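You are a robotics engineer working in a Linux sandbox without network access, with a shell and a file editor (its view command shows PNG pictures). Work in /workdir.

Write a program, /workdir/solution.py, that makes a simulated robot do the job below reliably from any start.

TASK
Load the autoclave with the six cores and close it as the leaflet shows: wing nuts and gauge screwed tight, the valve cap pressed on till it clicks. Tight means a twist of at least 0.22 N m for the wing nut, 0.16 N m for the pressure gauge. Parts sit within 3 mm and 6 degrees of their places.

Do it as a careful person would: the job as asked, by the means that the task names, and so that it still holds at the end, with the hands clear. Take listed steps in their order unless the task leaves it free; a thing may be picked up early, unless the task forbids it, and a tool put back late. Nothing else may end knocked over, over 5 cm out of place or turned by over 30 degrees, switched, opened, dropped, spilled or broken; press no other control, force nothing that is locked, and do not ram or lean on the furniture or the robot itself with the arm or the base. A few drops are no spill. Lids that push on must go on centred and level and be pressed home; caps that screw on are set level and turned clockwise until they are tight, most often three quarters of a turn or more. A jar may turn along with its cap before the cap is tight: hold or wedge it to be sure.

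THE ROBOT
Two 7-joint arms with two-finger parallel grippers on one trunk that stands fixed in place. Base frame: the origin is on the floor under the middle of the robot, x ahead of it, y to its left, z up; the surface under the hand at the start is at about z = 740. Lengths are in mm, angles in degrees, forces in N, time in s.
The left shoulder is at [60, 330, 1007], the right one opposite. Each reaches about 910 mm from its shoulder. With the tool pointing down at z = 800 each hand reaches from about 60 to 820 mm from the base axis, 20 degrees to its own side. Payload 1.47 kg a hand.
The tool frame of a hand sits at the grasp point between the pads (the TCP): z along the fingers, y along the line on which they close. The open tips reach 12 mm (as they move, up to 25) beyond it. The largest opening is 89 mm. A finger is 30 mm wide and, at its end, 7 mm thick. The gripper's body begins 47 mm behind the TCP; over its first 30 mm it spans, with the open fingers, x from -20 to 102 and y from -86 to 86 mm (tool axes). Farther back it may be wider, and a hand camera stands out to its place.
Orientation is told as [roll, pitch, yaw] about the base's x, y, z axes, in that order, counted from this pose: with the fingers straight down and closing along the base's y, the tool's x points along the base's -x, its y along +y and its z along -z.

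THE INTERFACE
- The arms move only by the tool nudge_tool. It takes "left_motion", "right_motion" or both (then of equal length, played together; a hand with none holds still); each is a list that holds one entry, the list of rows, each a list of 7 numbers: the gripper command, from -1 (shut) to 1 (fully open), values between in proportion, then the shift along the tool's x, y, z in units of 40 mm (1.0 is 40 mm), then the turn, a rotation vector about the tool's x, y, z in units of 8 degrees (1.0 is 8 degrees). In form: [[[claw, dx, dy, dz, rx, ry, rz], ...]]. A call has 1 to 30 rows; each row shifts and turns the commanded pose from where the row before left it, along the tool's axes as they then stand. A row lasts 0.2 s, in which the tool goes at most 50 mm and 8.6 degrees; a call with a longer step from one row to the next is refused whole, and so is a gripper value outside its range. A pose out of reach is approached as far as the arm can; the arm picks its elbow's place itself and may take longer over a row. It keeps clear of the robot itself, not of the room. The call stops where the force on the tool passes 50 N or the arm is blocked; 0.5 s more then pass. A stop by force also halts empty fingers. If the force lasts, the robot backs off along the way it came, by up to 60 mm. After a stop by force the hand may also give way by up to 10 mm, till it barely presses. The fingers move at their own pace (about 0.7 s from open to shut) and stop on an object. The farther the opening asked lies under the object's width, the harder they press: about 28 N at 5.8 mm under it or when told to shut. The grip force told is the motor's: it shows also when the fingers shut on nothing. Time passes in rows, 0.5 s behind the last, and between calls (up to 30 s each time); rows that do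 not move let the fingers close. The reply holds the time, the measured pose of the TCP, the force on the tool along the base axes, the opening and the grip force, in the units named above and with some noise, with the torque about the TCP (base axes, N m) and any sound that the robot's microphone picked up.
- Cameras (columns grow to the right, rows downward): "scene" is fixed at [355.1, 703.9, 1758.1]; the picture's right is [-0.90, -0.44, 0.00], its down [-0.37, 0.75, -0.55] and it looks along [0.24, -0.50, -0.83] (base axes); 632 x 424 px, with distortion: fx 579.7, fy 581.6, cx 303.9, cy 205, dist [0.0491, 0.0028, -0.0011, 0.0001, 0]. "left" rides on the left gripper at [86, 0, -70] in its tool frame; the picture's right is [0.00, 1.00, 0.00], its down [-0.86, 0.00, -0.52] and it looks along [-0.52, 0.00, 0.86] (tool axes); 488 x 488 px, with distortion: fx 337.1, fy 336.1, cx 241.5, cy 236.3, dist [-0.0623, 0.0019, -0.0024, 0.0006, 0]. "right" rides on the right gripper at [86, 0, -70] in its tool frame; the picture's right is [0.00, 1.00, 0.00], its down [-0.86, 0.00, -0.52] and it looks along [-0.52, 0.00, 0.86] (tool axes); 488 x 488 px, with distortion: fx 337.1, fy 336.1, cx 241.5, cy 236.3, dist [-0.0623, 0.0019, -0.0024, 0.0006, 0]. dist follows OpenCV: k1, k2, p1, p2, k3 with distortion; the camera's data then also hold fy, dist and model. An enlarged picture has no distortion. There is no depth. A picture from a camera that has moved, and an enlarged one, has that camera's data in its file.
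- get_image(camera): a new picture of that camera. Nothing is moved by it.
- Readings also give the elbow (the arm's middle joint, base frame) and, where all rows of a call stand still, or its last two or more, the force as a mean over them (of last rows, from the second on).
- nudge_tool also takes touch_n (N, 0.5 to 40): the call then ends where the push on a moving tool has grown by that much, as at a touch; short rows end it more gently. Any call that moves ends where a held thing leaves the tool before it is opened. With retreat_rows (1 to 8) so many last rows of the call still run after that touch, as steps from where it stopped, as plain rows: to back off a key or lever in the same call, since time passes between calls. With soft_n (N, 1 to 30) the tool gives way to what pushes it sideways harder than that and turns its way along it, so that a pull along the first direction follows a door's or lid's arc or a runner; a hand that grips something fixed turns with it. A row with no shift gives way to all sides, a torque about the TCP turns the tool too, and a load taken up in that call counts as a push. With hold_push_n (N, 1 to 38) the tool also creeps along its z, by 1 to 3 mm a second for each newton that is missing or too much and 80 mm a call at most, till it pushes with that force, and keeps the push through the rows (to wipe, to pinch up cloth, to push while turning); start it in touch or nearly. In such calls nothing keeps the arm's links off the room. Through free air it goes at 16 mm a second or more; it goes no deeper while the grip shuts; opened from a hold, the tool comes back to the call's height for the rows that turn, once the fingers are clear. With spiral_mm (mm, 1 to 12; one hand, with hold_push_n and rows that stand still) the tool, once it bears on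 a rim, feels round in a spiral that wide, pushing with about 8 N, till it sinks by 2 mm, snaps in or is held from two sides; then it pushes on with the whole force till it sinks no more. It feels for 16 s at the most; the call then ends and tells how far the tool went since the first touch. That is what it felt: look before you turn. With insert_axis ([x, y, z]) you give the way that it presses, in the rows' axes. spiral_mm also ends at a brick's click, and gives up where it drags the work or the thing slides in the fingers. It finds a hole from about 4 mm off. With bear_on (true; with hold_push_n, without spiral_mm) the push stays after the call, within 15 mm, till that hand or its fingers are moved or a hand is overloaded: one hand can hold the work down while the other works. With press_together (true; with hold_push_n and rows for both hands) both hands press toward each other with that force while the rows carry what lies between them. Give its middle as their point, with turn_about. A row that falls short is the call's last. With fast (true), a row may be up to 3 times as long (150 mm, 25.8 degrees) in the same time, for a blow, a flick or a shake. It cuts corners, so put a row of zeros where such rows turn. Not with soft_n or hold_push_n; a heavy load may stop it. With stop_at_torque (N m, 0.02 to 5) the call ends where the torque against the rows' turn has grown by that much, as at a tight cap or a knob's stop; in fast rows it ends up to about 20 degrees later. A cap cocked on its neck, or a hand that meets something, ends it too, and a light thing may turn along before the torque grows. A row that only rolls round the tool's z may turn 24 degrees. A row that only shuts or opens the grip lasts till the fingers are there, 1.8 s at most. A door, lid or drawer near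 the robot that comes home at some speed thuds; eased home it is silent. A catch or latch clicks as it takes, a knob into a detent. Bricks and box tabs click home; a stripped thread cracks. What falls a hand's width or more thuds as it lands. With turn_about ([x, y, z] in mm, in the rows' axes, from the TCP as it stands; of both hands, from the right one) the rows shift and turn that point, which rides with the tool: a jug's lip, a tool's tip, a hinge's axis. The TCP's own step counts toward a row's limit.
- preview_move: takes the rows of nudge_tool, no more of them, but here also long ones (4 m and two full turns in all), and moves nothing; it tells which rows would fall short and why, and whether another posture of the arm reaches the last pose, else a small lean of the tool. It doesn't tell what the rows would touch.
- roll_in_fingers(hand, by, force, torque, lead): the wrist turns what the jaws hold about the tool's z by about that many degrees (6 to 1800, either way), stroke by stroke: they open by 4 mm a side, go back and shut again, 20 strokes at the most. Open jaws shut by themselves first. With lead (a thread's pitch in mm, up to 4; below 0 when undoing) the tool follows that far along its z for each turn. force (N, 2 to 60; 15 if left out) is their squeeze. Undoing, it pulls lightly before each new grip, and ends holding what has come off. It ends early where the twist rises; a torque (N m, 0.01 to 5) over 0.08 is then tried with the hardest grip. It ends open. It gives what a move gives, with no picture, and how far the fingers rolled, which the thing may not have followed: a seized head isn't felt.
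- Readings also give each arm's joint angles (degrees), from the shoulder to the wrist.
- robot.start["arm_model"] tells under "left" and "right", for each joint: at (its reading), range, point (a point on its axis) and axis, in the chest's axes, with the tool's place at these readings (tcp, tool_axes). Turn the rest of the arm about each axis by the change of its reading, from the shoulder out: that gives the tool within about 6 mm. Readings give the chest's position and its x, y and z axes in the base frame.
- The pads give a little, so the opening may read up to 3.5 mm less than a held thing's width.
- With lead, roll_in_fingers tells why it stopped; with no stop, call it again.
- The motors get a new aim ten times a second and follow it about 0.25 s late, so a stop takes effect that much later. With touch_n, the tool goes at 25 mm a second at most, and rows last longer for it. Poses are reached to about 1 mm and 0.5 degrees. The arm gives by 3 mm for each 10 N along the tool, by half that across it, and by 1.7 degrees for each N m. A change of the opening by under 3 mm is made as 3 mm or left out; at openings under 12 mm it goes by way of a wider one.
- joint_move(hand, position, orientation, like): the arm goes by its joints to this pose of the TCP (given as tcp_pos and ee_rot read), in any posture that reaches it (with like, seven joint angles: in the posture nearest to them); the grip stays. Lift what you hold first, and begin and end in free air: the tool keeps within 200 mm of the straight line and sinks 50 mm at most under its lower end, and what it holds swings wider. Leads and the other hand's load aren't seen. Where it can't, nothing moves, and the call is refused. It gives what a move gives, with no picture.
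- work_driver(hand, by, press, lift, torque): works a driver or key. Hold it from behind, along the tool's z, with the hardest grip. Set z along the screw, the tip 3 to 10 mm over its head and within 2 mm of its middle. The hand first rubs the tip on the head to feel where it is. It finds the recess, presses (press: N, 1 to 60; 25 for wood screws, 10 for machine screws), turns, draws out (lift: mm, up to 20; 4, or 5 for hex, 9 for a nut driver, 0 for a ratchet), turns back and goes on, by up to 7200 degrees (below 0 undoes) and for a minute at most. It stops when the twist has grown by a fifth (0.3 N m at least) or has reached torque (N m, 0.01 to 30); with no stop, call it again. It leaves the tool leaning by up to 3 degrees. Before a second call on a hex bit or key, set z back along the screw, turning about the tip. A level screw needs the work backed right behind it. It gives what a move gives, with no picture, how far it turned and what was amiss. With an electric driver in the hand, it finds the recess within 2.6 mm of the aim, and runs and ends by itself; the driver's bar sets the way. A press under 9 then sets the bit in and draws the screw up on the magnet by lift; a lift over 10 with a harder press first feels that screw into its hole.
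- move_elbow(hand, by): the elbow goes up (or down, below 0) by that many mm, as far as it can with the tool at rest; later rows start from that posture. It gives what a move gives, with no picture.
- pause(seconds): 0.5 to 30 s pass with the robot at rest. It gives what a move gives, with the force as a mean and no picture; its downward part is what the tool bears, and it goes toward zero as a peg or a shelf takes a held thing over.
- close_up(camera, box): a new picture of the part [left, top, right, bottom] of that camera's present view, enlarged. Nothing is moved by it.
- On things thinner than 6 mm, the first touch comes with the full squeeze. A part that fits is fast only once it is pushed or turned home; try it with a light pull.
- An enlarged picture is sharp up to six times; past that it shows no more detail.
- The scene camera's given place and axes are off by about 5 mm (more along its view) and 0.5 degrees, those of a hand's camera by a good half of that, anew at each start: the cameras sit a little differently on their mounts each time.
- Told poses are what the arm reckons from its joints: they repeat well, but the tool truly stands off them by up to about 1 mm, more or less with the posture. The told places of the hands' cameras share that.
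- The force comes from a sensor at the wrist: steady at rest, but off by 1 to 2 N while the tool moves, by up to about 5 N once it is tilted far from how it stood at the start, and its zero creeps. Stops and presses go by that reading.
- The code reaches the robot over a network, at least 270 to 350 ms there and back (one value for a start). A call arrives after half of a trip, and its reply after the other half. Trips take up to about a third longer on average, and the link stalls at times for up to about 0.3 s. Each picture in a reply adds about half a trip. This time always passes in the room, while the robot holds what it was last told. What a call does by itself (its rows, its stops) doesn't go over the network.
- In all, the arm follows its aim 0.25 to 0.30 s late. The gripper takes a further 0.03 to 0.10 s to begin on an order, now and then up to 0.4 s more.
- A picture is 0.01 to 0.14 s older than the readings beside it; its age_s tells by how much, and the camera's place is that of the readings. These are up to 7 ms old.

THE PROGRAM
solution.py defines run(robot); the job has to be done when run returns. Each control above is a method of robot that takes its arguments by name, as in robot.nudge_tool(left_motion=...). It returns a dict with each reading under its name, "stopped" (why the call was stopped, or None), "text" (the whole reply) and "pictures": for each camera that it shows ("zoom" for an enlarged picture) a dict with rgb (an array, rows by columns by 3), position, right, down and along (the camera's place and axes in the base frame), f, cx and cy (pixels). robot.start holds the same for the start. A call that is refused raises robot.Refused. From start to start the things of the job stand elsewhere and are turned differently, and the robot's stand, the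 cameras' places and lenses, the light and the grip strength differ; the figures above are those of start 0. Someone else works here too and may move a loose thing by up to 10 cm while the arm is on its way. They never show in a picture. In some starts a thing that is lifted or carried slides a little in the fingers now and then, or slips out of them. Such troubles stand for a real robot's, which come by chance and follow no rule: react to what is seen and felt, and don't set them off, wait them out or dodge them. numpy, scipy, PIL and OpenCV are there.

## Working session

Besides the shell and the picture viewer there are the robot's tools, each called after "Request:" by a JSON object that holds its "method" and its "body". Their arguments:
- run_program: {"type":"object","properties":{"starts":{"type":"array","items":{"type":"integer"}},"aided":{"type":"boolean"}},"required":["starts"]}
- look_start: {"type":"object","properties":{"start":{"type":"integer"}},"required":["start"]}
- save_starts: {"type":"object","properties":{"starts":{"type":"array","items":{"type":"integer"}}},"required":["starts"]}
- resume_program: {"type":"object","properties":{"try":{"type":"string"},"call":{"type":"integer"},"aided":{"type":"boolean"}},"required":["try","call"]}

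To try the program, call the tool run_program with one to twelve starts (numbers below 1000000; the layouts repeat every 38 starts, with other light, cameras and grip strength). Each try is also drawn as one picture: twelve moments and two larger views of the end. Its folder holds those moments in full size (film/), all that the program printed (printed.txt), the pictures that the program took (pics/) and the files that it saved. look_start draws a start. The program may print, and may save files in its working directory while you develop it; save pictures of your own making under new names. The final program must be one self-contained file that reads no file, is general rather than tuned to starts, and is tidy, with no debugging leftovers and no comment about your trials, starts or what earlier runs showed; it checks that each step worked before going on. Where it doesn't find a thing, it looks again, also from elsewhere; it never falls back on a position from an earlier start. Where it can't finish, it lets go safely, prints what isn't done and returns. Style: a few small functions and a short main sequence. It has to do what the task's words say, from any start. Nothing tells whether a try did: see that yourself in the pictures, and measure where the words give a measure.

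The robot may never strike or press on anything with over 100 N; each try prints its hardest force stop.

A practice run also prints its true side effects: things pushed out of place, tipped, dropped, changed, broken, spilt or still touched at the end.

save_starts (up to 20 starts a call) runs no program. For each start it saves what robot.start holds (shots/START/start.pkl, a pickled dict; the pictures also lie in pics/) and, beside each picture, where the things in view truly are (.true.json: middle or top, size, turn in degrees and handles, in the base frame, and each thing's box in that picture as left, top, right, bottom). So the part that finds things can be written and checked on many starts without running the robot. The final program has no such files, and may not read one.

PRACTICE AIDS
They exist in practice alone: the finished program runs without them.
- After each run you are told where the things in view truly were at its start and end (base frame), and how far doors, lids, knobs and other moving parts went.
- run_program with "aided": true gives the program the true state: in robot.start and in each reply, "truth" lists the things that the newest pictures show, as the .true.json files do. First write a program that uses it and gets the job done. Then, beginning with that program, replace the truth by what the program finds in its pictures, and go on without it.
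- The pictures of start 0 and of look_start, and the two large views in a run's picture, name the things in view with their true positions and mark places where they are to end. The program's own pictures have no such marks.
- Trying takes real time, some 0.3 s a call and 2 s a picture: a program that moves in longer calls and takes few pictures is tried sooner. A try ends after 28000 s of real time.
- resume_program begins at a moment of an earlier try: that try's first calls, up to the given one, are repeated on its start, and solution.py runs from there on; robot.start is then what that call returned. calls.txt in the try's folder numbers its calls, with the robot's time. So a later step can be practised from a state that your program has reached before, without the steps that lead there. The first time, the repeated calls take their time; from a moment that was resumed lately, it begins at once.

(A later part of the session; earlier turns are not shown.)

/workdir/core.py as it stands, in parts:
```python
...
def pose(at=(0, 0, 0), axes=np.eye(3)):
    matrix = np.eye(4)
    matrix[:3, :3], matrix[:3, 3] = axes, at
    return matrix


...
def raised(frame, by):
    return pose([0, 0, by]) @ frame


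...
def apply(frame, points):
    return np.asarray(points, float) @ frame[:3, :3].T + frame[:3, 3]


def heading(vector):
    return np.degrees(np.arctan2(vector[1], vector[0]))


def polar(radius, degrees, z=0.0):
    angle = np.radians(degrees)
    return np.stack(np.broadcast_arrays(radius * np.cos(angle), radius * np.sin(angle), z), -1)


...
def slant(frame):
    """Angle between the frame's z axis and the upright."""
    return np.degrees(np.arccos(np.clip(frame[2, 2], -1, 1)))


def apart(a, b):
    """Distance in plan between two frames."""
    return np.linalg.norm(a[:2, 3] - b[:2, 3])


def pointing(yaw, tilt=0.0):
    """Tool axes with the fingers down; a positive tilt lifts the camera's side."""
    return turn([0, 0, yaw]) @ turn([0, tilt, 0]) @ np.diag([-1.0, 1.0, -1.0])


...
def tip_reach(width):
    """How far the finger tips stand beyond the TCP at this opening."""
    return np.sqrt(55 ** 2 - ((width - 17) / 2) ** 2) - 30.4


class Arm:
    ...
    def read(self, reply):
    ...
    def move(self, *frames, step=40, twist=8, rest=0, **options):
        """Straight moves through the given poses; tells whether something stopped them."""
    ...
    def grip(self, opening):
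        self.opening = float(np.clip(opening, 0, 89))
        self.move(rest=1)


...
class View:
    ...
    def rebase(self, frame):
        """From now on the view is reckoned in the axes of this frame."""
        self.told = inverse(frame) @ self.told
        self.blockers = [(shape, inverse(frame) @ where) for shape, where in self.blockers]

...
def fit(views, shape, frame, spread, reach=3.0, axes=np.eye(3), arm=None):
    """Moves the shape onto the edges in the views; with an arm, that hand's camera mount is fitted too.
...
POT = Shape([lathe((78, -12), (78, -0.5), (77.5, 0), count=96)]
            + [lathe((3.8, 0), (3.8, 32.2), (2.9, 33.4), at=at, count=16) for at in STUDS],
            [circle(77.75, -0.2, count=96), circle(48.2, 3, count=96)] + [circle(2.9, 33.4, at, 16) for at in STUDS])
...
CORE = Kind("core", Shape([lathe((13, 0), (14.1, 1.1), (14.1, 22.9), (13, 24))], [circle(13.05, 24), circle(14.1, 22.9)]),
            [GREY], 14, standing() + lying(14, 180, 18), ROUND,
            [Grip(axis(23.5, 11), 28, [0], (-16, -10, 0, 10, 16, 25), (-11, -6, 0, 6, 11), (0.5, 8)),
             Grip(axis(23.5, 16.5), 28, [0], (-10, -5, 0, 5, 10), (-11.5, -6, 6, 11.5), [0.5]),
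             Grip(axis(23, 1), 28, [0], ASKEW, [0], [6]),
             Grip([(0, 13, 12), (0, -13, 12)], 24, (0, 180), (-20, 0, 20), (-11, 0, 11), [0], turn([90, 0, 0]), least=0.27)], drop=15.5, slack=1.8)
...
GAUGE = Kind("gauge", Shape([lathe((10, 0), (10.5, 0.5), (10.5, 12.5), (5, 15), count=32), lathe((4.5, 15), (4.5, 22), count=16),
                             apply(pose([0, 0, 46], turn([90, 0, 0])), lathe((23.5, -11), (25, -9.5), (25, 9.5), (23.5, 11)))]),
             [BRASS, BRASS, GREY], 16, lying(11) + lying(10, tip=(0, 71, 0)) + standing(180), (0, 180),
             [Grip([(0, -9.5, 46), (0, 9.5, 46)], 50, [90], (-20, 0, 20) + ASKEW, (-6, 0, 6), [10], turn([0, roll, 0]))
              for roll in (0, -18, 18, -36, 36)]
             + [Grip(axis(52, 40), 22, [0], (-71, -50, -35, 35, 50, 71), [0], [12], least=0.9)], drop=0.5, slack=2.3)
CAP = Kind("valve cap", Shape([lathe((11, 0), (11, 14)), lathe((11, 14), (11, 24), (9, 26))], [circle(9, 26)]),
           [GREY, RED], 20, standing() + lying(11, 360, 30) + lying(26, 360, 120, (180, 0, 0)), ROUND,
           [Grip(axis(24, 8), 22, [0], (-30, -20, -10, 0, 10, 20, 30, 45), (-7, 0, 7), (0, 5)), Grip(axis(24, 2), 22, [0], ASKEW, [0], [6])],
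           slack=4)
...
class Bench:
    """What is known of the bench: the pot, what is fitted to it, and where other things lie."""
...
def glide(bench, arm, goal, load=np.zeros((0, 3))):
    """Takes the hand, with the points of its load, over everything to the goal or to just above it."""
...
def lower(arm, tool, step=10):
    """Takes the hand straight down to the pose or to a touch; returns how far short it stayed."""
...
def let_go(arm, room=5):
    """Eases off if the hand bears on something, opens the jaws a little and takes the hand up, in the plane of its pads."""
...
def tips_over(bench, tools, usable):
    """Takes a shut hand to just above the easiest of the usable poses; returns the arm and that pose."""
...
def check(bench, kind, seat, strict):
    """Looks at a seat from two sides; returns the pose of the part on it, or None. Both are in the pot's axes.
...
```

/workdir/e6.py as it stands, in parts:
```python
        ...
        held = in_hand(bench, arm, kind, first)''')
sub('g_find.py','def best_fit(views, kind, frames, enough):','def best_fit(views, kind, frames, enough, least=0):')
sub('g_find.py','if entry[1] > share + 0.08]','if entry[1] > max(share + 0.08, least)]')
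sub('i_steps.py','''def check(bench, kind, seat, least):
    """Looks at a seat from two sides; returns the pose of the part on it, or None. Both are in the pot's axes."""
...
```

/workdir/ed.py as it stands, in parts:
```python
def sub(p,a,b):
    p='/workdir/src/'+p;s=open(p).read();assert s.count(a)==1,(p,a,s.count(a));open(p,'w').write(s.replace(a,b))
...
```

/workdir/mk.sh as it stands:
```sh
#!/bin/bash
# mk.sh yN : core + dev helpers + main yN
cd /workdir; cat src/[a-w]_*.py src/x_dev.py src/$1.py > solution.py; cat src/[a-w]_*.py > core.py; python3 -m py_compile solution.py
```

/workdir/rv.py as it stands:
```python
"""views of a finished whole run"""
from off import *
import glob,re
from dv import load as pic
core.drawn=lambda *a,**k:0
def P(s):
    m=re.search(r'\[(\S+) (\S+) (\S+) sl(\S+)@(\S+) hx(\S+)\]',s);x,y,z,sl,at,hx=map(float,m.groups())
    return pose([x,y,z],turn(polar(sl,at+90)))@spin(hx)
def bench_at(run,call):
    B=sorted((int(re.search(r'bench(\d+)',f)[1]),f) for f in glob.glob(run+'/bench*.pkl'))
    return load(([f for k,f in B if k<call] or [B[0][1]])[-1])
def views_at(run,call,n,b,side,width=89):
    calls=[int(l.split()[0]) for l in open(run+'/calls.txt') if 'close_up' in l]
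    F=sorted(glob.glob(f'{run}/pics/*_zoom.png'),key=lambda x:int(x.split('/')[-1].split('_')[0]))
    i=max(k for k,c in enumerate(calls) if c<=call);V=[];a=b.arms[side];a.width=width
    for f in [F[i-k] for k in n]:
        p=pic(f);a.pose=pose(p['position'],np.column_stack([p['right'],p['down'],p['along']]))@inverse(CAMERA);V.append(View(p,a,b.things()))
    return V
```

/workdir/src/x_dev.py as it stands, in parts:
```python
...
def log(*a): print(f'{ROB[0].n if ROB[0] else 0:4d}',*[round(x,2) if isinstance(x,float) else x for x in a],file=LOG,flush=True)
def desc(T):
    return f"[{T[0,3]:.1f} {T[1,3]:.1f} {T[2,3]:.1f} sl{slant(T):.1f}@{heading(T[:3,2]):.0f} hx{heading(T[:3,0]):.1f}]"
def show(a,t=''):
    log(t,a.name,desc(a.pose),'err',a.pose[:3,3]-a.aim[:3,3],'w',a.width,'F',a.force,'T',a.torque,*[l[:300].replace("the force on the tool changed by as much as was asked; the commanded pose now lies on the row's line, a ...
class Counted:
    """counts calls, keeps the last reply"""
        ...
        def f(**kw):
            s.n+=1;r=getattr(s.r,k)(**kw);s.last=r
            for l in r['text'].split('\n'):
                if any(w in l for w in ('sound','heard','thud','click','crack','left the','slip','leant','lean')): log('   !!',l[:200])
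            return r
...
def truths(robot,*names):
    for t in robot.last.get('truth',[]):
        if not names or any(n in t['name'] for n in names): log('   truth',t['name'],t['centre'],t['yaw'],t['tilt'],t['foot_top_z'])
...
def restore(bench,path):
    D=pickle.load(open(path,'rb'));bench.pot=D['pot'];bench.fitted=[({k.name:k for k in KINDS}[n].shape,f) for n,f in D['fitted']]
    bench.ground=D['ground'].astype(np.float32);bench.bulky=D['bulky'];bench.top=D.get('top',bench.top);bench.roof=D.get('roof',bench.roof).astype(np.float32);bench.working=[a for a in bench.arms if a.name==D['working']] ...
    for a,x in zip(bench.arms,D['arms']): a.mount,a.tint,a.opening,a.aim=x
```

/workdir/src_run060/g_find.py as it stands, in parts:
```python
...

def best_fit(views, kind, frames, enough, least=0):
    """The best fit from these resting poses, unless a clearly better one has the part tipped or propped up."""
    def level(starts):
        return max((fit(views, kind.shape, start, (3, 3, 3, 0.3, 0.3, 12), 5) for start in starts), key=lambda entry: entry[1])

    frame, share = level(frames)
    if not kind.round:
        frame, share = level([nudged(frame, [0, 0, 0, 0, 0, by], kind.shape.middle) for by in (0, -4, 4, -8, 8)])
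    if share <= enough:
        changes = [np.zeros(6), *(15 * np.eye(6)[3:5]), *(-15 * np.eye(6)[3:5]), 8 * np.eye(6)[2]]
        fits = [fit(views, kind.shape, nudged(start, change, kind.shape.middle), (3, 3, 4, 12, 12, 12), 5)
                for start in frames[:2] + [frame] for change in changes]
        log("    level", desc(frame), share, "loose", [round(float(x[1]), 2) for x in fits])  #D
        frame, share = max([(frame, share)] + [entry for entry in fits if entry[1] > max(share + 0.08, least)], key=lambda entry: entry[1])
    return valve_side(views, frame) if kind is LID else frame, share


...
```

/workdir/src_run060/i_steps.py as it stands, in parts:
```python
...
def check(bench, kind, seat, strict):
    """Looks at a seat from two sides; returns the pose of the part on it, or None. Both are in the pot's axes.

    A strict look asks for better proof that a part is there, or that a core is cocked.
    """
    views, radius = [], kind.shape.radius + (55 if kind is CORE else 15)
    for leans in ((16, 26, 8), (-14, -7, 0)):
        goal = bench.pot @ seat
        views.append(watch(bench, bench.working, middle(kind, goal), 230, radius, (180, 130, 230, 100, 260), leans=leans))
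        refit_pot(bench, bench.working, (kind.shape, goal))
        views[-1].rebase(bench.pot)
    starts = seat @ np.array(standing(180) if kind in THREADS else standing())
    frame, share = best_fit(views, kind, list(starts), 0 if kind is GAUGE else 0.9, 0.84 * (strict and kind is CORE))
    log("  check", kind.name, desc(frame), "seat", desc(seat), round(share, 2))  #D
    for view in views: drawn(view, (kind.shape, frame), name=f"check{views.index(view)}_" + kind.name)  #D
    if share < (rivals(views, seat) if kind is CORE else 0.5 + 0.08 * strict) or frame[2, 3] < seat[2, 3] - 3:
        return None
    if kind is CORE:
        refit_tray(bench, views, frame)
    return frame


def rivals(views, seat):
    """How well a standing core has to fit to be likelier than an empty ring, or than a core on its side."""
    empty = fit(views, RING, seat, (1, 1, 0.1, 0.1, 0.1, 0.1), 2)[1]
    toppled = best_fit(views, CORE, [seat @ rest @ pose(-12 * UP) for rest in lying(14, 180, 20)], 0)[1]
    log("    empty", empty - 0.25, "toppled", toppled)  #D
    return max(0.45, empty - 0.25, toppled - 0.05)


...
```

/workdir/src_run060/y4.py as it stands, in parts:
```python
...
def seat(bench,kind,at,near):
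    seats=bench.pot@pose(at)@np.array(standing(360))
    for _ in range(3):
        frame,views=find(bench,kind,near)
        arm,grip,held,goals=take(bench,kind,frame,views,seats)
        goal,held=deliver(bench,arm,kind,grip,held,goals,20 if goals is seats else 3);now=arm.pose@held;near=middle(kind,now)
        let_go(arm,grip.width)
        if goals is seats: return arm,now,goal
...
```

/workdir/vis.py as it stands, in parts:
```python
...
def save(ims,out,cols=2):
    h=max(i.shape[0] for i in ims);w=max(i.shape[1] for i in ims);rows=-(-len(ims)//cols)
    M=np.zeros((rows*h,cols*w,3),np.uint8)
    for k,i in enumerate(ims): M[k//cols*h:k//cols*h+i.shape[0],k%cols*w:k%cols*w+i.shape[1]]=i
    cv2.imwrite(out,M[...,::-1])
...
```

```bash
cd /workdir && cat > t38.py <<'E'
import re,glob
for d in sorted(glob.glob('runs/0[3-6]*')):
    try: L=open(d+'/log.txt').read().split('\n')
    except: continue
    out=[];head=''
    for i,l in enumerate(L):
        if 'check core' in l:
            if out: print(d[5:],head,'|',' '.join(out),'|',re.sub(r' hx.*seat.*\]','',l.split('core')[1]));out=[]
            head=l.split()[0]+re.sub(r' hx.*seat \[(\S+ \S+ \S+).*\]',r'] \1',l.split('core')[1])
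        if 'coaxed' in l:
            m=re.search(r'miss \[ *(\S+) +(\S+) +([^\] ]+)',L[i-1])
            out.append(m[3] if m else '?')
E
python3 t38.py | cut -c1-200; cat src/y12.py
```

```text
036_start39 208 [-16.6 25.8 -73.9 sl9.9@-36] -13.6 23.7 -76.1 0.94 | ? |  [-16.5 25.7 -73.9 sl9.8@-34 0.95
036_start39 222 [-16.5 25.7 -73.9 sl9.8@-34] -13.5 23.8 -76.1 0.95 | ? |  [-16.3 25.7 -73.9 sl9.8@-32 0.95
036_start39 237 [-16.3 25.7 -73.9 sl9.8@-32] -13.4 23.8 -76.1 0.95 | ? |  [-16.1 25.6 -73.8 sl9.9@-31 0.94
036_start39 252 [-16.1 25.6 -73.8 sl9.9@-31] -13.2 23.8 -76.1 0.94 | ? |  [-16.0 25.5 -74.0 sl9.8@-31 0.94
036_start39 266 [-16.0 25.5 -74.0 sl9.8@-31] -13.0 23.8 -76.1 0.94 | ? |  [-13.2 23.4 -76.2 sl0.1@-85 0.93
037_start77 377 [-13.3 28.2 -73.3 sl11.8@-78] -12.3 23.2 -76.0 0.93 | ? |  [-13.2 27.6 -73.5 sl11.1@-77 0.93
037_start77 391 [-13.2 27.6 -73.5 sl11.1@-77] -12.2 23.4 -76.0 0.93 | ? |  [-13.1 27.3 -73.5 sl10.8@-77 0.92
037_start77 405 [-13.1 27.3 -73.5 sl10.8@-77] -12.3 23.4 -75.9 0.92 | ? |  [-13.8 26.2 -73.6 sl10.3@-78 0.93
037_start77 420 [-13.8 26.2 -73.6 sl10.3@-78] -12.3 23.2 -75.9 0.93 | ? |  [-13.6 26.2 -73.6 sl10.2@-79 0.94
037_start77 435 [-13.6 26.2 -73.6 sl10.2@-79] -13.0 22.7 -75.9 0.94 | ? |  [-14.7 25.2 -73.9 sl9.7@-79 0.93
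037_start77 451 [-14.7 25.2 -73.9 sl9.7@-79] -12.9 22.7 -75.9 0.93 | ? |  [-14.4 23.8 -74.6 sl6.5@-81 0.94
037_start77 477 [-14.3 23.8 -74.5 sl6.5@-80] -14.0 22.1 -75.9 0.95 | ? |  [-13.9 22.5 -76.0 sl0.3@-115 0.94
040_start7 191 [-16.8 22.3 -76.1 sl5.4@34] -13.3 23.8 -76.0 0.8 | 3.69 3.39 3.39 |  [-11.2 25.9 -76.0 sl0.1@143 0.92
041_start40 155 [25.4 -1.6 -75.8 sl9.5@21] 28.9 -0.3 -76.0 0.74 | 3.02 2.52 2.72 |  [30.1 -2.1 -75.4 sl0.2@141 0.6
045_start18 205 [-17.1 21.6 -76.1 sl9.5@21] -13.1 23.7 -76.0 0.72 | 3.88 3.78 3.58 |  [-14.2 23.5 -76.3 sl9.6@41 0.68
045_start18 230 [-14.2 23.5 -76.3 sl9.6@41] -13.9 23.4 -76.1 0.68 | 3.89 3.69 3.79 |  [-11.4 26.1 -78.0 sl0.1@-101 0.71
047_start10 198 [-16.8 23.2 -77.1 sl6.5@3] -13.6 23.8 -76.0 0.8 | 3.05 2.95 3.05 |  [-10.7 25.2 -76.2 sl0.1@142 0.92
047_start5 165 [26.1 -0.9 -75.6 sl8.8@27] 28.7 0.4 -76.0 0.72 | 2.73 2.53 2.43 |  [30.7 0.3 -75.6 sl0.1@165 0.58
050_start41 198 [-15.9 21.6 -76.5 sl7.0@46] -13.3 23.2 -76.0 0.79 | 3.59 3.69 3.39 |  [-11.1 27.2 -75.9 sl0.3@-151 0.9
050_start50 208 [-17.4 22.0 -76.6 sl8.1@35] -14.2 23.6 -76.1 0.67 | 2.89 2.89 2.89 |  [-11.3 26.6 -75.9 sl0.1@-117 0.88
050_start6 208 [-16.8 21.5 -77.1 sl7.0@7] -14.1 22.7 -76.1 0.79 | 4.02 3.92 3.82 |  [-10.4 26.3 -76.1 sl0.2@-165 0.93
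050_start85 546 [-10.9 22.6 -42.7 sl0.0@-15] -15.2 24.2 -43.0 0.46 | 8.26 7.26 6.66 |  [-16.9 25.5 -44.4 sl0.1@-14 0.4
059_start123 211 [-15.7 22.0 -76.7 sl6.2@34] -13.6 23.7 -76.1 0.81 | 3.88 3.48 3.48 |  [-11.7 27.1 -76.0 sl0.1@-133 0.83
059_start84 164 [27.4 -3.7 -75.5 sl9.4@69] 28.8 -0.5 -76.0 0.69 | 3.91 7.41 |  [30.3 1.8 -76.4 sl0.0@131 0.9
059_start86 210 [-15.7 22.8 -77.1 sl7.4@19] -13.5 24.5 -76.0 0.78 | 3.32 3.22 3.22 |  [-10.7 26.3 -75.8 sl0.1@-137 0.9
059_start91 207 [-15.4 21.6 -77.0 sl7.1@25] -13.4 23.6 -76.0 0.78 | 4.67 4.27 4.17 |  [-11.6 26.9 -75.8 sl0.1@-82 0.92
059_start93 221 [-15.4 23.3 -75.8 sl6.5@49] -13.1 24.5 -76.1 0.71 | 3.48 3.18 3.08 |  [-11.3 27.1 -75.8 sl0.1@-103 0.89
060_start131 160 [25.7 -2.5 -75.9 sl7.8@37] 28.7 -0.5 -76.0 0.76 | 3.5 3.1 2.9 |  [30.1 -1.1 -75.8 sl0.2@122 0.58
060_start21 161 [29.4 -3.4 -74.4 sl11.5@106] 28.6 -0.2 -76.0 0.73 | 6.04 7.74 5.34 |  [28.0 2.1 -75.5 sl0.1@-139 0.59
060_start21 237 [-15.4 24.4 -76.9 sl6.5@19] -13.2 26.0 -76.0 0.82 | 3.52 3.32 3.62 |  [-12.4 26.7 -75.8 sl0.1@-111 0.9
060_start25 167 [25.9 -1.5 -76.6 sl10.8@72] 27.5 2.0 -76.0 0.73 | 3.5 3.1 3.4 |  [29.4 3.0 -75.6 sl0.0@132 0.61
060_start25 232 [-15.8 23.6 -76.8 sl6.0@34] -13.7 25.3 -76.1 0.81 | 3.47 2.97 3.37 |  [-12.8 26.3 -76.1 sl0.2@-125 0.85


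def run(robot):
    """cores dropped off centre on purpose"""
    global steer
    robot=Counted(robot);bench=Bench(robot);plain=steer;off=[np.zeros(3)]
    def skewed(arm,tool): plain(arm,pose(off[0])@tool)
    steer=skewed
    flip=robot.start['left_tcp_pos'][0]*10%2>=1
    try:
        find_pot(bench)
        tray=persist(install,bench,CARRIER,pose(-80*UP)@CARRIER.turns)
        for ring,o in zip(RINGS,(polar(3.8,90),polar(3.8,120),polar(3.8,60)) if bench.pot[0,3]>620 else (polar(3.5,0),polar(3.8,30),polar(3.8,-30))):
            off[0]=o
            persist(install,bench,CORE,pose(ring+4*UP)@ANY_TURN,tray)
        truths(robot,'concrete','carrier')
    except Lost as e:
        log('LOST',e);print('LOST',e)
```

```bash
cd /workdir && python3 - <<'E'
from ed import *
sub('g_find.py','''def best_fit(views, kind, frames, enough, least=0):
    """The best fit from these resting poses, unless a clearly better one has the part tipped or propped up."""''',
'''def best_fit(views, kind, frames, enough, least=0, floor=-np.inf):
    """The best fit from these resting poses, unless a clearly better one has the part tipped or propped up on the floor."""''')
sub('g_find.py','''        frame, share = max([(frame, share)] + [entry for entry in fits if entry[1] > max(share + 0.08, least)], key=lambda entry: entry[1])
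''','''        fits = [(other, rating) for other, rating in fits
                if rating > max(share + 0.08, least) and apply(other, kind.shape.corners)[:, 2].min() > floor]
        frame, share = max([(frame, share), *fits], key=lambda entry: entry[1])
''')
sub('i_steps.py','''    frame, share = best_fit(views, kind, list(starts), 0 if kind is GAUGE else 0.9, 0.84 * (strict and kind is CORE))
''','''    bounds = (0.84 * strict, seat[2, 3] - 0.8) if kind is CORE else ()
    frame, share = best_fit(views, kind, list(starts), 0 if kind is GAUGE else 0.9, *bounds)
''')
E
./mk.sh y9; cat > t39.py <<'E'
from rv import *
import multiprocessing as mp
core.log=lambda *a:0
def one(job):
    run,call,side,seat,old=job
    b=bench_at(run,call);V=views_at(run,call,(2,0),b,side) if 0 else None
    calls=[int(l.split()[0]) for l in open(run+'/calls.txt') if 'close_up' in l]
    V=views_at(run,call,(3,1),b,side)
    for v in V:
        pot,sh=fit([v],POT,b.pot,(1,1,.3,.05,.05,.3),2.5) if 0 else (b.pot,0)
    W=views_at(run,call,(2,0),b,side)
    for v,w in zip(V,W):
        pot,sh=fit([w],POT,b.pot,(1,1,.3,.05,.05,.3),2.5);v.rebase(pot)
    f0,s0=best_fit(V,CORE,[seat],.9);f,s=best_fit(V,CORE,[seat],.9,0,seat[2,3]-.8)
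    return run[5:],call,old,f'| again sl {slant(f0):.1f} {s0:.2f} | now sl {slant(f):.1f} off {apart(f,seat):.1f} dz {f[2,3]-seat[2,3]:.1f} {s:.2f} rivals {rivals(V,seat):.2f}',slant(f)>5 or old[0]>5
J=[]
for run in sorted(glob.glob('runs/050_*')+glob.glob('runs/059_*')+glob.glob('runs/060_*')):
    side=0;tr=False
    for l in open(run+'/log.txt'):
        if 'TROUBLE' in l: tr=True
        m=re.search(r' (left|right) \[',l)
        if m and ('set:' in l or 'coaxed' in l): side=int(m[1]=='right')
        m=re.search(r'check core (\[.*?\]) seat (\[.*?\]) (\S+)',l)
        if m:
            if not tr and float(m[3])<.9 and P(m[2])[2,3]<-60: J.append((run,int(l.split()[0]),side,P(m[2]),(round(slant(P(m[1])),1),float(m[3]))))
            tr=False
print(len(J),os.cpu_count())
with mp.Pool() as p:
    for r in p.map(one,J):
        if r[-1]: print(*r[:-1])
E
time python3 t39.py
```

```text
71 2
050_start41 198 (np.float64(7.0), 0.79) | again sl 0.0 0.73 | now sl 0.0 off 0.7 dz -1.6 0.73 rivals 0.45
050_start42 205 (np.float64(5.1), 0.82) | again sl 0.1 0.74 | now sl 0.1 off 1.9 dz -1.1 0.74 rivals 0.45
050_start50 208 (np.float64(8.1), 0.67) | again sl 0.2 0.67 | now sl 0.2 off 1.0 dz -1.9 0.67 rivals 0.45
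050_start6 208 (np.float64(7.0), 0.79) | again sl 6.6 0.79 | now sl 0.1 off 1.9 dz -1.7 0.67 rivals 0.45
059_start123 156 (np.float64(12.1), 0.75) | again sl 0.0 0.60 | now sl 0.0 off 0.7 dz 0.3 0.60 rivals 0.46
059_start123 211 (np.float64(6.2), 0.81) | again sl 0.1 0.77 | now sl 0.1 off 0.6 dz -0.9 0.77 rivals 0.45
059_start84 164 (np.float64(9.4), 0.69) | again sl 0.1 0.88 | now sl 0.1 off 0.6 dz 0.1 0.88 rivals 0.45
059_start86 210 (np.float64(7.4), 0.78) | again sl 7.3 0.79 | now sl 0.1 off 1.0 dz -1.6 0.55 rivals 0.45
059_start91 207 (np.float64(7.1), 0.78) | again sl 6.8 0.79 | now sl 0.2 off 1.2 dz -1.3 0.69 rivals 0.45
059_start93 221 (np.float64(6.5), 0.71) | again sl 0.2 0.73 | now sl 0.2 off 0.5 dz 0.1 0.73 rivals 0.45
060_start131 160 (np.float64(7.8), 0.76) | again sl 7.8 0.73 | now sl 0.0 off 1.1 dz -1.7 0.57 rivals 0.50
060_start21 161 (np.float64(11.5), 0.73) | again sl 0.1 0.69 | now sl 0.1 off 0.8 dz 0.3 0.69 rivals 0.47
060_start21 237 (np.float64(6.5), 0.82) | again sl 0.1 0.87 | now sl 0.1 off 1.1 dz -0.7 0.87 rivals 0.45
060_start25 167 (np.float64(10.8), 0.73) | again sl 0.0 0.63 | now sl 0.0 off 0.9 dz -0.8 0.63 rivals 0.51
060_start25 232 (np.float64(6.0), 0.81) | again sl 0.1 0.76 | now sl 0.1 off 0.8 dz -1.2 0.76 rivals 0.45
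real	2m9.055s
user	4m13.762s
sys	0m0.782s
```

```bash
cd /workdir && cp src_run060/g_find.py src/g_find.py && cp src_run060/i_steps.py src/i_steps.py && python3 - <<'E'
from ed import *
sub('i_steps.py','''    log("  check", kind.name, desc(frame), "seat", desc(seat), round(share, 2))  #D
''','''    if kind is CORE and apply(frame, kind.shape.corners)[:, 2].min() < seat[2, 3] - 0.8:
        frame = best_fit(views, kind, [seat], 0)[0]  # a tipped fit that dips into the tray has caught on the ring
    log("  check", kind.name, desc(frame), "seat", desc(seat), round(share, 2))  #D
''')
E
./mk.sh y9; diff -r src src_run060 | grep -c "^[<>]"
python3 - <<'E'
from PIL import Image
R=[20,21,22,23,24,25,26,27,122,131,132,116]
im=Image.open('/workdir/runs/060_start20/film.png');im.resize((1000,781)).save('/workdir/v/a.png')
E
```

```text
34
```

View /workdir/v/a.png

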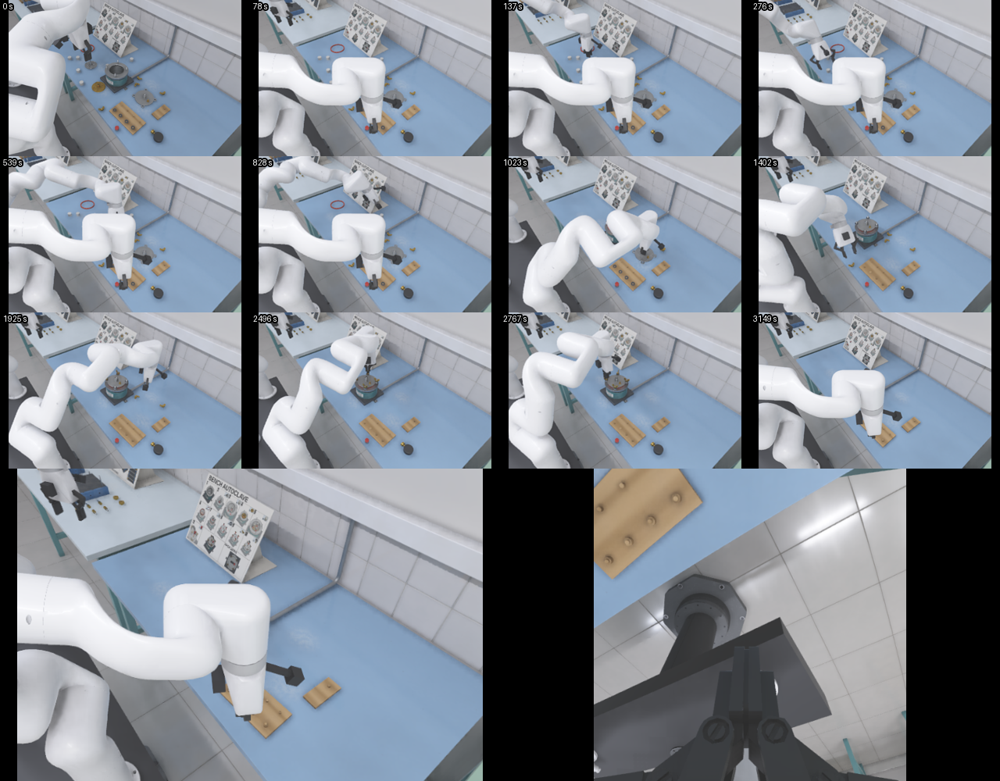

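```bash
cd /workdir && cat runs/0[456]*/log.txt | grep TROUBLE | sed -E 's/^ *[0-9]+ //' | sort | uniq -c | sort -rn; cat > t40.py <<'E'
import re,glob,sys
for d in sorted(glob.glob(f'runs/{sys.argv[1]}_*')):
    L=open(d+'/log.txt').read().split('\n');out=[];tw=None;P=[]
    for l in L:
        m=re.search(r'twist (\S+) \[ *(\S+) +(\S+) +([^\] ]+)',l)
        if m: tw=float(m[4])-(float(m[1])-.4)
        m=re.search(r'screwed (.*) True .* to go (\S+)',l)
        if m: out.append(f"{tw-.06*(m[1]=='gauge'):.2f}/{m[2]}")
        m=re.search(r'  press \S+ \[\S+ \S+ (\S+) .* F \[ *\S+ +\S+ +([^\] ]+)',l)
        if m: P.append(f"{m[1]}:{float(m[2]):.0f}"+'*'*('snap' in l))
    print(d[5:],' '.join(out),'|',' '.join(P))
E
python3 t40.py 060
```

```text
     70 TROUBLE the hand's move was cut short
     16 TROUBLE the jaws have missed the core
     14 TROUBLE the gauge lies where no hand can take it
     13 TROUBLE the core lies where no hand can take it
     12 TROUBLE the jaws have missed the wing nut
     11 TROUBLE the valve cap has not met its seat
     10 TROUBLE something is in the way of the loaded carrier
     10 TROUBLE dropped
      9 TROUBLE the core does not go down
      8 TROUBLE something is in the way of the wing nut
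      7 TROUBLE the washer lies where no hand can take it
      6 TROUBLE the wing nut lies where no hand can take it
      6 TROUBLE the wing nut did not come up
      4 TROUBLE the jaws have missed the shelf
      4 TROUBLE the gauge did not come up
      4 TROUBLE no hand gets there
      3 TROUBLE the gauge has not met its seat
      2 TROUBLE the wing nut has left the hand
      2 TROUBLE the jaws have missed the valve cap
      2 TROUBLE the jaws have missed the gauge
      2 TROUBLE the core does not go into its place
      2 TROUBLE something is in the way of the gauge
      2 TROUBLE no loose seal is to be seen
      1 TROUBLE the wing nut has not met its seat
      1 TROUBLE the wing nut does not go into its place
      1 TROUBLE the washer is not in the hand as it should be
      1 TROUBLE the valve cap lies where no hand can take it
      1 TROUBLE the valve cap is not in the hand as it should be
      1 TROUBLE the valve cap did not come up
      1 TROUBLE the jaws have missed the lid
      1 TROUBLE the gauge has moved
      1 TROUBLE the core has left the hand
      1 TROUBLE the carrier has left the hand
      1 TROUBLE something is in the way of the seal
060_start116 0.44/0 0.42/0 0.40/0 0.41/0 0.52/0 | 911.6:4 911.5:8 910.3:10* 910.3:13 910.3:17
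060_start122 0.44/0 0.46/0 0.42/0 0.40/0 0.51/0 | 911.1:8 910.1:10* 910.1:13 910.1:17 910.1:20
060_start131 0.40/0 0.61/0 0.40/0 0.40/0 0.58/0 | 911.1:3 911.1:7 911.1:10 911.0:14 911.0:17
060_start132 0.40/0 0.41/0 0.44/0 0.40/0 0.55/0 | 910.2:6 910.1:8 909.3:10* 909.3:13 909.2:16 909.2:19
060_start20 0.40/0 0.50/0 0.41/0 0.41/0 0.52/0 | 911.4:5 911.4:8 911.4:11 911.4:14 911.4:17 911.4:20
060_start21 0.40/0 0.46/0 0.40/0 0.42/0 0.55/0 | 911.2:7 911.2:10 911.2:12 911.2:15 911.1:18 911.1:20
060_start22 0.46/0 0.42/0 0.45/0 0.43/0 0.52/0 | 911.2:4 911.1:7 910.3:10* 910.3:13 910.2:16
060_start23 0.43/0 0.45/0 0.40/0 0.43/0 0.53/0 | 911.8:2 911.6:6 910.7:8* 910.6:12 910.6:15
060_start24 0.41/0 0.40/0 0.45/0 0.44/0 0.49/0 | 911.2:4 911.1:7 910.3:9* 910.3:12 910.3:15 910.3:18
060_start25 0.50/0 0.46/0 0.48/0 0.41/0 0.51/0 | 911.0:8 910.9:10 910.0:13* 910.0:16 910.0:19 910.0:22
060_start26 0.46/0 0.53/0 0.42/0 0.40/0 0.49/0 | 910.7:3 910.6:6 910.5:9 909.7:11* 909.6:13 909.6:16 909.6:19
060_start27 0.40/0 0.53/0 0.42/0 0.44/0 0.47/0 | 910.5:4 910.4:7 910.2:10 909.5:13* 909.5:17
```

```bash
cd /workdir && for s in 131 20 21 116; do echo == $s; grep -E "snap|valve cap|press|set:|miss" runs/060_start$s/log.txt | tail -14 | grep -v "  press.*w 0.0 F.*xx" | sed -E -e 's/ T \[[^]]*\]//' -e 's/err \[[^]]*\]//' -e 's/ goal \[[^]]*\]//' | cut -c1-190 | head -10; done; python3 t40.py 059 | cut -d'|' -f2;  python3 t40.py 050 | cut -d'|' -f2
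```

```text
== 131
1372 inspect valve cap [ 637.89 -296.41  753.  ] score 0.9 [636.9 -295.4 740.0 sl0.0@0 hx0.0]
1375 plan valve cap right cost 0.59 of 63 direct tool [639.0 -305.7 774.7 sl170.0@102 hx102.3] in part [10.3 0.0 34.0 sl170.0@180 hx180.0]
1382     miss [ 0.06 -0.37  0.08]
1391     miss [0.01 0.34 0.5 ]
1393     miss [-0.19  0.24  5.69]
1393   set: rise -2.9 gap 0.7 part [547.1 -27.3 861.3 sl0.3@28 hx-115.3] right [543.3 -36.6 895.6 sl170.4@65 hx64.7]  w 21.8 F [-1.  -0.2  0.4] clock: 3167.9 stopped in row 14 (right hand): 
1395    !! heard: snap
1405   check valve cap [-0.5 -35.8 21.7 sl0.1@-121 hx-2.6] seat [0.0 -36.0 20.5 sl0.0@0 hx0.0] 0.83
1410     miss [-0.1   0.71  3.78]
1411   press right [547.4 -32.8 911.1 sl179.9@-91 hx89.0]  w 0.0 F [-2.24 -1.19  3.48] clock: 3206.3
== 20
1384 plan valve cap right cost 0.42 of 53 direct tool [379.1 -382.5 776.0 sl170.0@-149 hx31.0] in part [-3.4 0.0 35.2 sl170.0@-0 hx180.0]
1391     miss [-0.03  0.37  0.01]
1401     miss [ 0.63 -0.05  0.82]
1404     miss [-0.37  0.15  5.52]
1404   set: rise -3.0 gap 0.5 part [597.2 -125.2 860.9 sl0.6@-83 hx112.0] right [599.2 -129.4 896.9 sl169.8@111 hx-68.1]  w 22.0 F [0.7 0.8 1.6] clock: 3099.2 stopped in row 14 (right hand):
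1406    !! heard: snap
1416   check valve cap [-0.2 -36.2 21.8 sl0.2@-151 hx0.0] seat [0.0 -36.0 20.5 sl0.0@0 hx0.0] 0.83
1420     miss [-0.26  0.23  4.22]
1421   press right [597.5 -133.0 911.4 sl179.8@-27 hx89.3]  w 0.0 F [-0.72  0.11  4.65] clock: 3134.4
1422   press right [597.5 -133.0 911.4 sl179.7@-1 hx89.3]  w 0.0 F [-2.31 -0.52  7.75] clock: 3136.1
== 21
1548 plan valve cap left cost 0.47 of 106 direct tool [383.0 -210.6 774.0 sl170.0@180 hx179.7] in part [10.3 -0.0 34.0 sl170.0@-180 hx180.0]
1557     miss [ 0.35  0.28 -0.46]
1568     miss [ 1.09 -0.68  0.62]
1570     miss [0.19 0.02 6.33]
1570   set: rise -2.6 gap 1.3 part [598.4 -25.2 861.5 sl0.2@-71 hx-115.2] left [593.1 -36.1 894.8 sl169.8@65 hx64.8]  w 21.6 F [-0.2  0.2  4.3] clock: 3412.4 stopped in row 16 (left hand): T
1572    !! heard: snap
1582   check valve cap [-0.6 -36.4 21.1 sl0.1@170 hx-1.5] seat [0.0 -36.0 20.5 sl0.0@0 hx0.0] 0.9
1586     miss [ 0.33 -0.02  3.84]
1587   press left [597.8 -32.2 911.2 sl179.8@115 hx88.8]  w 0.0 F [-1.45  0.85  6.98] clock: 3447.0
1588   press left [597.8 -32.1 911.2 sl179.8@115 hx88.8]  w 0.0 F [-2.74  1.71  9.62] clock: 3448.6
== 116
1342 inspect valve cap [ 613.11 -108.68  753.  ] score 0.89 [615.1 -107.7 740.0 sl0.0@0 hx0.0]
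1345 plan valve cap right cost 0.36 of 106 direct tool [620.9 -104.5 776.1 sl180.0@0 hx29.0] in part [-7.0 0.0 35.5 sl180.0@0 hx-180.0]
1351     miss [0.22 0.01 0.22]
1360     miss [ 0.33 -1.   -0.57]
1362     miss [0.23 0.4  5.63]
1362   set: rise -3.0 gap 0.6 part [497.7 -25.0 860.9 sl0.4@-29 hx111.7] right [500.7 -32.2 897.1 sl179.6@-144 hx-68.2]  w 21.7 F [ 1.9 -0.3  1.4] clock: 3006.0 stopped in row 14 (right hand
1374   check valve cap [-0.4 -35.4 21.4 sl0.2@-175 hx-3.3] seat [0.0 -36.0 20.5 sl0.0@0 hx0.0] 0.87
1378     miss [0.54 0.47 4.44]
1379   press right [498.6 -32.4 911.6 sl179.6@-46 hx89.3]  w 0.0 F [ 0.14 -0.92  4.48] clock: 3040.7
1380   press right [498.7 -32.3 911.5 sl179.6@-46 hx89.3]  w 0.0 F [-1.25 -2.06  7.92] clock: 3042.5
 911.6:5 911.5:9 910.4:11* 910.4:15 910.4:18
 911.4:4 911.3:7 911.1:11 910.0:13* 909.9:17
 912.0:4* 912.0:8 912.0:12 912.1:15 912.0:19
 911.1:3 911.0:6 910.1:9* 910.0:12 910.0:15 910.0:18
 
 910.9:6 910.9:9 910.9:11 910.9:14 910.9:17 910.9:19
 911.7:4 911.6:6 911.5:9 910.7:12* 910.7:15 910.7:18
 912.1:2 912.1:5 912.1:7 912.1:10 912.1:12 912.1:15
 912.4:2 912.4:5 912.4:8 912.3:10 912.3:13 912.3:16
 911.1:4 911.1:7 911.1:10 911.0:13 911.0:16
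 911.5:2 911.5:5 911.5:8 911.5:10 911.5:13 911.5:15
 911.2:3 911.1:6 911.1:8 910.2:10* 910.1:13 910.1:16 910.1:18
 911.0:3 910.9:6 910.8:8 910.0:10* 910.0:13 909.9:16
 911.4:3 911.3:6 911.0:9 910.3:10* 910.3:14 910.3:17
 911.6:4 911.5:7 911.5:9 910.8:11* 910.8:15 910.8:18
 911.6:3 911.6:6 911.5:9 911.5:12 911.6:14 911.6:17
 912.0:4 912.0:6 912.0:9 912.0:12 912.0:14 912.0:17
 911.7:5 911.6:8 911.6:11 911.6:14 911.6:17
 911.3:3 911.3:6 911.3:8 911.3:11 911.3:14 911.3:16
 911.0:6 910.9:8 909.9:10* 909.9:13 909.9:16 909.8:20
 912.6:5 912.6:7 912.6:10 912.6:13 912.6:15 912.6:18
 911.4:3 911.3:5 911.2:8 910.2:10* 910.2:12 910.2:15 910.1:18
 911.6:6 911.5:9 911.2:12 910.2:14* 910.2:17 910.2:20
 
```

```bash
cd /workdir && cat src/y13.py src/y18.py | head -50; ls runs/060_start131/bench*.pkl runs/060_start122/bench*.pkl | sort -V | grep -E "bench1[34]"; sed -n 1388,1418p runs/060_start131/calls.txt | tr '\n' ';'; tail -2 runs/060_start122/calls.txt; grep -B3 -A3 "snap" runs/028*/log.txt | cut -c1-220 | head -30
```

```text
def run(robot):
    robot=Counted(robot);bench=Bench(robot)
    for path in ('038_start3/bench713','038_start4/bench695'):
        restore(bench,f'/workdir/runs/{path}.pkl')
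        if all(np.abs(a.aim-a.pose).max()<4 for a in bench.arms): break
    else: raise SystemExit('no state')
    log(path)
    try:
        survey(bench);fasten_nuts(bench);fit_gauge(bench);fit_cap(bench)
    except Lost as e:
        log('LOST',e);print('LOST',e)
    bench.working.park()


CASES = [('050_start85', 343, 368), ('051_start3', 146, 146), ('051_start8', 194, 194), ('051_start10', 189, 189), ('051_start12', 303, 303), ('051_start0', 232, 232)]


def run(robot):
    import re
    def clock(name, call):
        line = [l for l in open(f'/workdir/runs/{name}/calls.txt') if re.match(rf'\s*{call}\b', l)][0]
        return min(abs(float(x) - robot.start['clock']) for x in re.findall(r'\d+\.\d+', line)[:1])
    name, kept, call = min(CASES, key=lambda c: clock(c[0], c[2]))
    bench = Bench(Counted(robot))
    restore(bench, f'/workdir/runs/{name}/bench{kept}.pkl')
    for arm in bench.arms:
        arm.aim = arm.pose
    log('CASE', name)
    shape, tray = bench.tray()
    done = len(bench.fitted) - 1 - [s for s, _ in bench.fitted].index(shape)
    level = 4 if shape is CARRIER.shape else 3
    first = [True]
    def again(bench, kind, *details):
        if first:
            first.clear()
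            raise Trouble('dropped')
        return install(bench, kind, *details)
    try:
        persist(again, bench, CORE, pose(RINGS[done] + level * UP) @ ANY_TURN, tray)
        persist(put_back, bench, CARRIER, FLOOR @ CARRIER.turns)
        log('DONE', [desc(f) for _, f in bench.fitted])
    except Lost as e:
        log('LOST', e)
    bench.working.park()
runs/060_start122/bench1386.pkl
runs/060_start131/bench1337.pkl
runs/060_start131/bench1405.pkl
1388 3154.1 s close_up;1389 3155.6 s nudge_tool;1390 3161.3 s nudge_tool;1391 3163.2 s nudge_tool;1392 3164.3 s nudge_tool;1393 3167.9 s nudge_tool;1394 3169.1 s nudge_tool;1395 3170.7 s nudge_tool;1396 3172.8 s nudge_tool;1397 3174.0 s nudge_tool;1398 3179.6 s nudge_tool;1399 3180.7 s nudge_tool;1400 3181.1 s close_up;1401 3181.6 s close_up;1402 3186.6 s nudge_tool;1403 3187.7 s nudge_tool;1404 3188.1 s close_up;1405 3188.7 s close_up;1406 3196.8 s nudge_tool;1407 3197.9 s nudge_tool;1408 3199.0 s nudge_tool;1409 3202.7 s nudge_tool;1410 3204.6 s nudge_tool;1411 3206.3 s nudge_tool;1412 3208.0 s nudge_tool;1413 3209.7 s nudge_tool;1414 3211.4 s nudge_tool;1415 3213.1 s nudge_tool;1416 3215.2 s nudge_tool;1417 3216.5 s nudge_tool;1418 3218.8 s joint_move;1398 2984.7 s nudge_tool
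1399 2987.7 s joint_move
```

```bash
cd /workdir && cat > src/y20.py <<'E'


def run(robot):
    """is the cap fast after an early snap?"""
    robot = Counted(robot); bench = Bench(robot)
    restore(bench, '/workdir/runs/060_start131/bench1337.pkl')
    for a in bench.arms: a.aim = a.pose
    arm = bench.working = bench.arms[1]; arm.opening = 0; arm.width = 21.8
    held = arm.pose; seat = pose(polar(36, -90, 20.5))
    def look(t):
        log('LOOK', t); check(bench, CAP, seat, False); truths(robot, 'cap')
    def steps(n, by, limit, t):
        arm.move(rest=3); zero = arm.force[2]
        for _ in range(n):
            arm.move(raised(arm.aim, by), step=1, rest=3)
            log(t, round(arm.pose[2, 3], 2), 'F', round(arm.force[2] - zero, 1), 'w', arm.width, arm.stopped)
            if abs(arm.force[2] - zero) > limit: break
    def regrip():
        arm.opening = 34; glide(bench, arm, held); lower(arm, held); arm.grip(0); show(arm, 'regrip')
    def pushdown(limit):
        frame = bench.pot @ seat; outward = heading(frame[:3, 3] - bench.pot[:3, 3])
        top = apply(frame, [0, 0, 23 + tip_reach(0)]) + polar(7, outward)
        a, tool = tips_over(bench, np.array([pose(top, pointing(outward + yaw)) for yaw in (0, 180)]), np.ones(2, bool))
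        lower(a, tool); steps(16, -2, limit, 'push'); a.move(raised(a.aim, 60), step=10)
    show(arm, 'start')
    arm.stopped = True; let_go(arm); look('let go')
    pushdown(36); look('pushed')
    regrip(); steps(24, 1, 30, 'pull')
    arm.move(raised(arm.aim, 3)); lower(arm, raised(held, -5), step=2); show(arm, 'down again')
    steps(10, -1, 20, 'push in grip')
    let_go(arm); look('pressed in grip')
    pushdown(20); look('pushed')
    regrip(); steps(24, 1, 30, 'pull')
E
./mk.sh y20
```

```text
(no output)
```

Request:
{"method": "resume_program", "body": {"try": "060_start131", "call": 1393, "aided": true}}

```text
start 131: the program ran to its end; ended at 3461 s after 148 calls; force stops 0; side effects: clave valve is still touched; picture: runs/061_start131/film.png
truly, at the start (base frame, mm): lower carrier middle [743.0, 12.0, 779.0], turned 0.0 degrees; core shelf middle [372.0, -52.0, 754.0], turned -45.0 degrees; concrete core middle [614.0, 487.0, 752.0], turned -127.0 degrees; concrete core middle [362.0, 340.0, 752.0], turned 166.0 degrees; concrete core middle [631.0, 161.0, 752.0], turned -150.0 degrees; concrete core middle [411.0, 489.0, 752.0], turned 97.0 degrees; concrete core middle [416.0, 160.0, 752.0], turned -145.0 degrees; concrete core middle [546.0, 458.0, 752.0], turned -94.0 degrees; red seal middle [516.0, 247.0, 744.0], turned 97.0 degrees; autoclave lid middle [641.0, -181.0, 760.0], turned 81.0 degrees; thick washer middle [395.0, -165.0, 757.0], turned -90.0 degrees; thick washer middle [395.0, -215.0, 757.0], turned -90.0 degrees; thick washer middle [395.0, -265.0, 757.0], turned -90.0 degrees; thick washer middle [395.0, -315.0, 757.0], turned -90.0 degrees; wing nut middle [492.0, -409.0, 748.0], turned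 -148.0 degrees; wing nut middle [708.0, -413.0, 748.0], turned -143.0 degrees
truly, at the end (base frame, mm): lower carrier middle [550.0, 10.0, 799.0], turned 29.0 degrees; core shelf middle [550.0, 9.0, 808.0], turned 30.0 degrees; concrete core middle [578.0, 9.0, 810.0], turned -154.0 degrees; concrete core middle [536.0, 34.0, 810.0], turned -141.0 degrees; concrete core middle [536.0, -14.0, 810.0], turned -9.0 degrees; concrete core middle [579.0, 9.0, 776.0], turned -169.0 degrees; concrete core middle [535.0, -13.0, 776.0], turned -123.0 degrees; concrete core middle [537.0, 35.0, 776.0], turned -89.0 degrees; red seal middle [548.0, 9.0, 844.0], turned -81.0 degrees; autoclave lid middle [547.0, 10.0, 868.0], turned -90.0 degrees; thick washer middle [595.0, -36.0, 856.0], turned -116.0 degrees; thick washer middle [502.0, -37.0, 856.0], turned 68.0 degrees; thick washer middle [594.0, 57.0, 856.0], turned 141.0 degrees; thick washer middle [501.0, 56.0, 856.0], turned 22.0 degrees; wing nut middle [595.0, 57.0, 869.0], turned -88.0 degrees; wing nut middle [595.0, -37.0, 869.0], turned 5.0 degrees
```

```bash
cd /workdir; grep -vE "  pot |level|    off|ELBOW|UNWIND" runs/061_start131/log.txt | sed -E -e 's/ T \[[^]]*\]//' -e 's/err \[[^]]*\]//' -e 's/ seat \[[^]]*\]//' -e 's/ None$//' | cut -c1-150 | awk '/^ *[0-9]+ (push|pull)/{ $1=""; printf "%s;", $0; n=1; next} {if(n)print ""; n=0; print}' | sed -E 's/; (push|pull)( in grip)? /; /g; s/ w [0-9.]+//g'
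```

```text
   0 start right [543.3 -36.8 895.5 sl170.4@65 hx64.7]  F [-1.  -0.2  0.4] clock: 3167.9 stopped in row 14 (right hand): TOUCH
   2    !! heard: snap
   4 LOOK let go
  12   check valve cap [-0.4 -35.8 21.7 sl0.2@-155 hx-0.1] 0.9
  16     miss [-0.04 -0.17  3.96]
 push 911.3 F 3.2; 911.3 F 6.4; 911.3 F 9.5; 911.2 F 12.6; 911.2 F 15.7; 911.2 F 18.0; 911.2 F 21.3; 911.2 F 24.4; 911.2 F 27.6; 911.1 F 30.7; 911.1 F 33.9; 911.1 F 37.0;
  30 LOOK pushed
  38   check valve cap [-0.1 -35.7 21.6 sl0.2@-165 hx3.3] 0.89
  43     miss [-0.3 -0.5 -1. ]
  44 regrip right [543.2 -37.4 894.8 sl170.5@66 hx64.9]  F [-0.57 -0.13  0.32] clock: 3260.0
 pull 894.8 F -2.0; 894.8 F -3.6; 894.8 F -5.2; 894.8 F -6.9; 894.8 F -8.4; 894.8 F -10.0; 894.9 F -11.5; 894.9 F -12.0; 894.9 F -13.6; 895.0 F -15.2; 895.0 F -16.6; 895.2 F -18.0; 895.7 F -18.8; 895.8 F -19.6;
  60    !! heard: pop
 pull 910.0 F -0.7; 911.2 F -0.9; 912.2 F -0.8; 912.9 F -0.8; 913.8 F -0.9; 915.3 F -0.9; 916.0 F -0.9; 916.8 F -0.9; 917.7 F -0.9; 919.4 F -0.8;
  73     miss [ 0.1 -0.5 17. ]
  73 down again right [543.4 -37.3 907.5 sl170.5@66 hx64.9]  F [-1.3 -0.2  0. ] clock: 3308.8 stopped in row 9 (right hand): TOUCH
 push in grip 907.5 F 2.1; 907.3 F 3.6; 907.1 F 4.8; 907.1 F 5.6; 906.6 F 7.0; 902.2 F 3.2; 902.2 F 0.4; 901.7 F 1.6; 901.1 F 1.6; 900.5 F 1.7;
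  88 LOOK pressed in grip
  96   check valve cap [-0.9 -36.0 21.7 sl0.1@-98 hx-3.5] 0.79
 100     miss [ 1.15 -0.14  3.99]
 push 911.2 F 2.8; 911.1 F 5.9; 910.9 F 8.2;
 105    !! heard: snap
 push 910.1 F 10.5; 910.1 F 14.0; 910.1 F 17.1; 910.1 F 19.2; 910.1 F 22.4;
 110 LOOK pushed
 118   check valve cap [-0.6 -35.7 20.5 sl0.1@-102 hx-0.2] 0.77
 122     miss [-0.5  0.1 -0.1]
 123 regrip right [542.9 -36.8 895.6 sl170.6@67 hx64.3]  F [-0.86 -0.17  0.1 ] clock: 3416.4
 pull 895.6 F -1.3; 895.6 F -6.4; 895.6 F -9.5; 895.7 F -12.0; 895.7 F -13.7; 895.7 F -15.3; 895.7 F -16.8; 895.7 F -18.4;
 133    !! heard: pop
 pull 905.2 F -0.5; 905.2 F -0.8; 906.8 F -0.8; 907.7 F -0.8; 908.6 F -0.8; 910.0 F -0.8; 911.2 F -0.8; 912.1 F -0.8; 912.9 F -0.8; 913.6 F -0.8; 914.9 F -0.8; 915.8 F -0.8; 916.7 F -0.8; 918.0 F -0.9; 918.9 F -0.9; 919.7 F -0.9;
```

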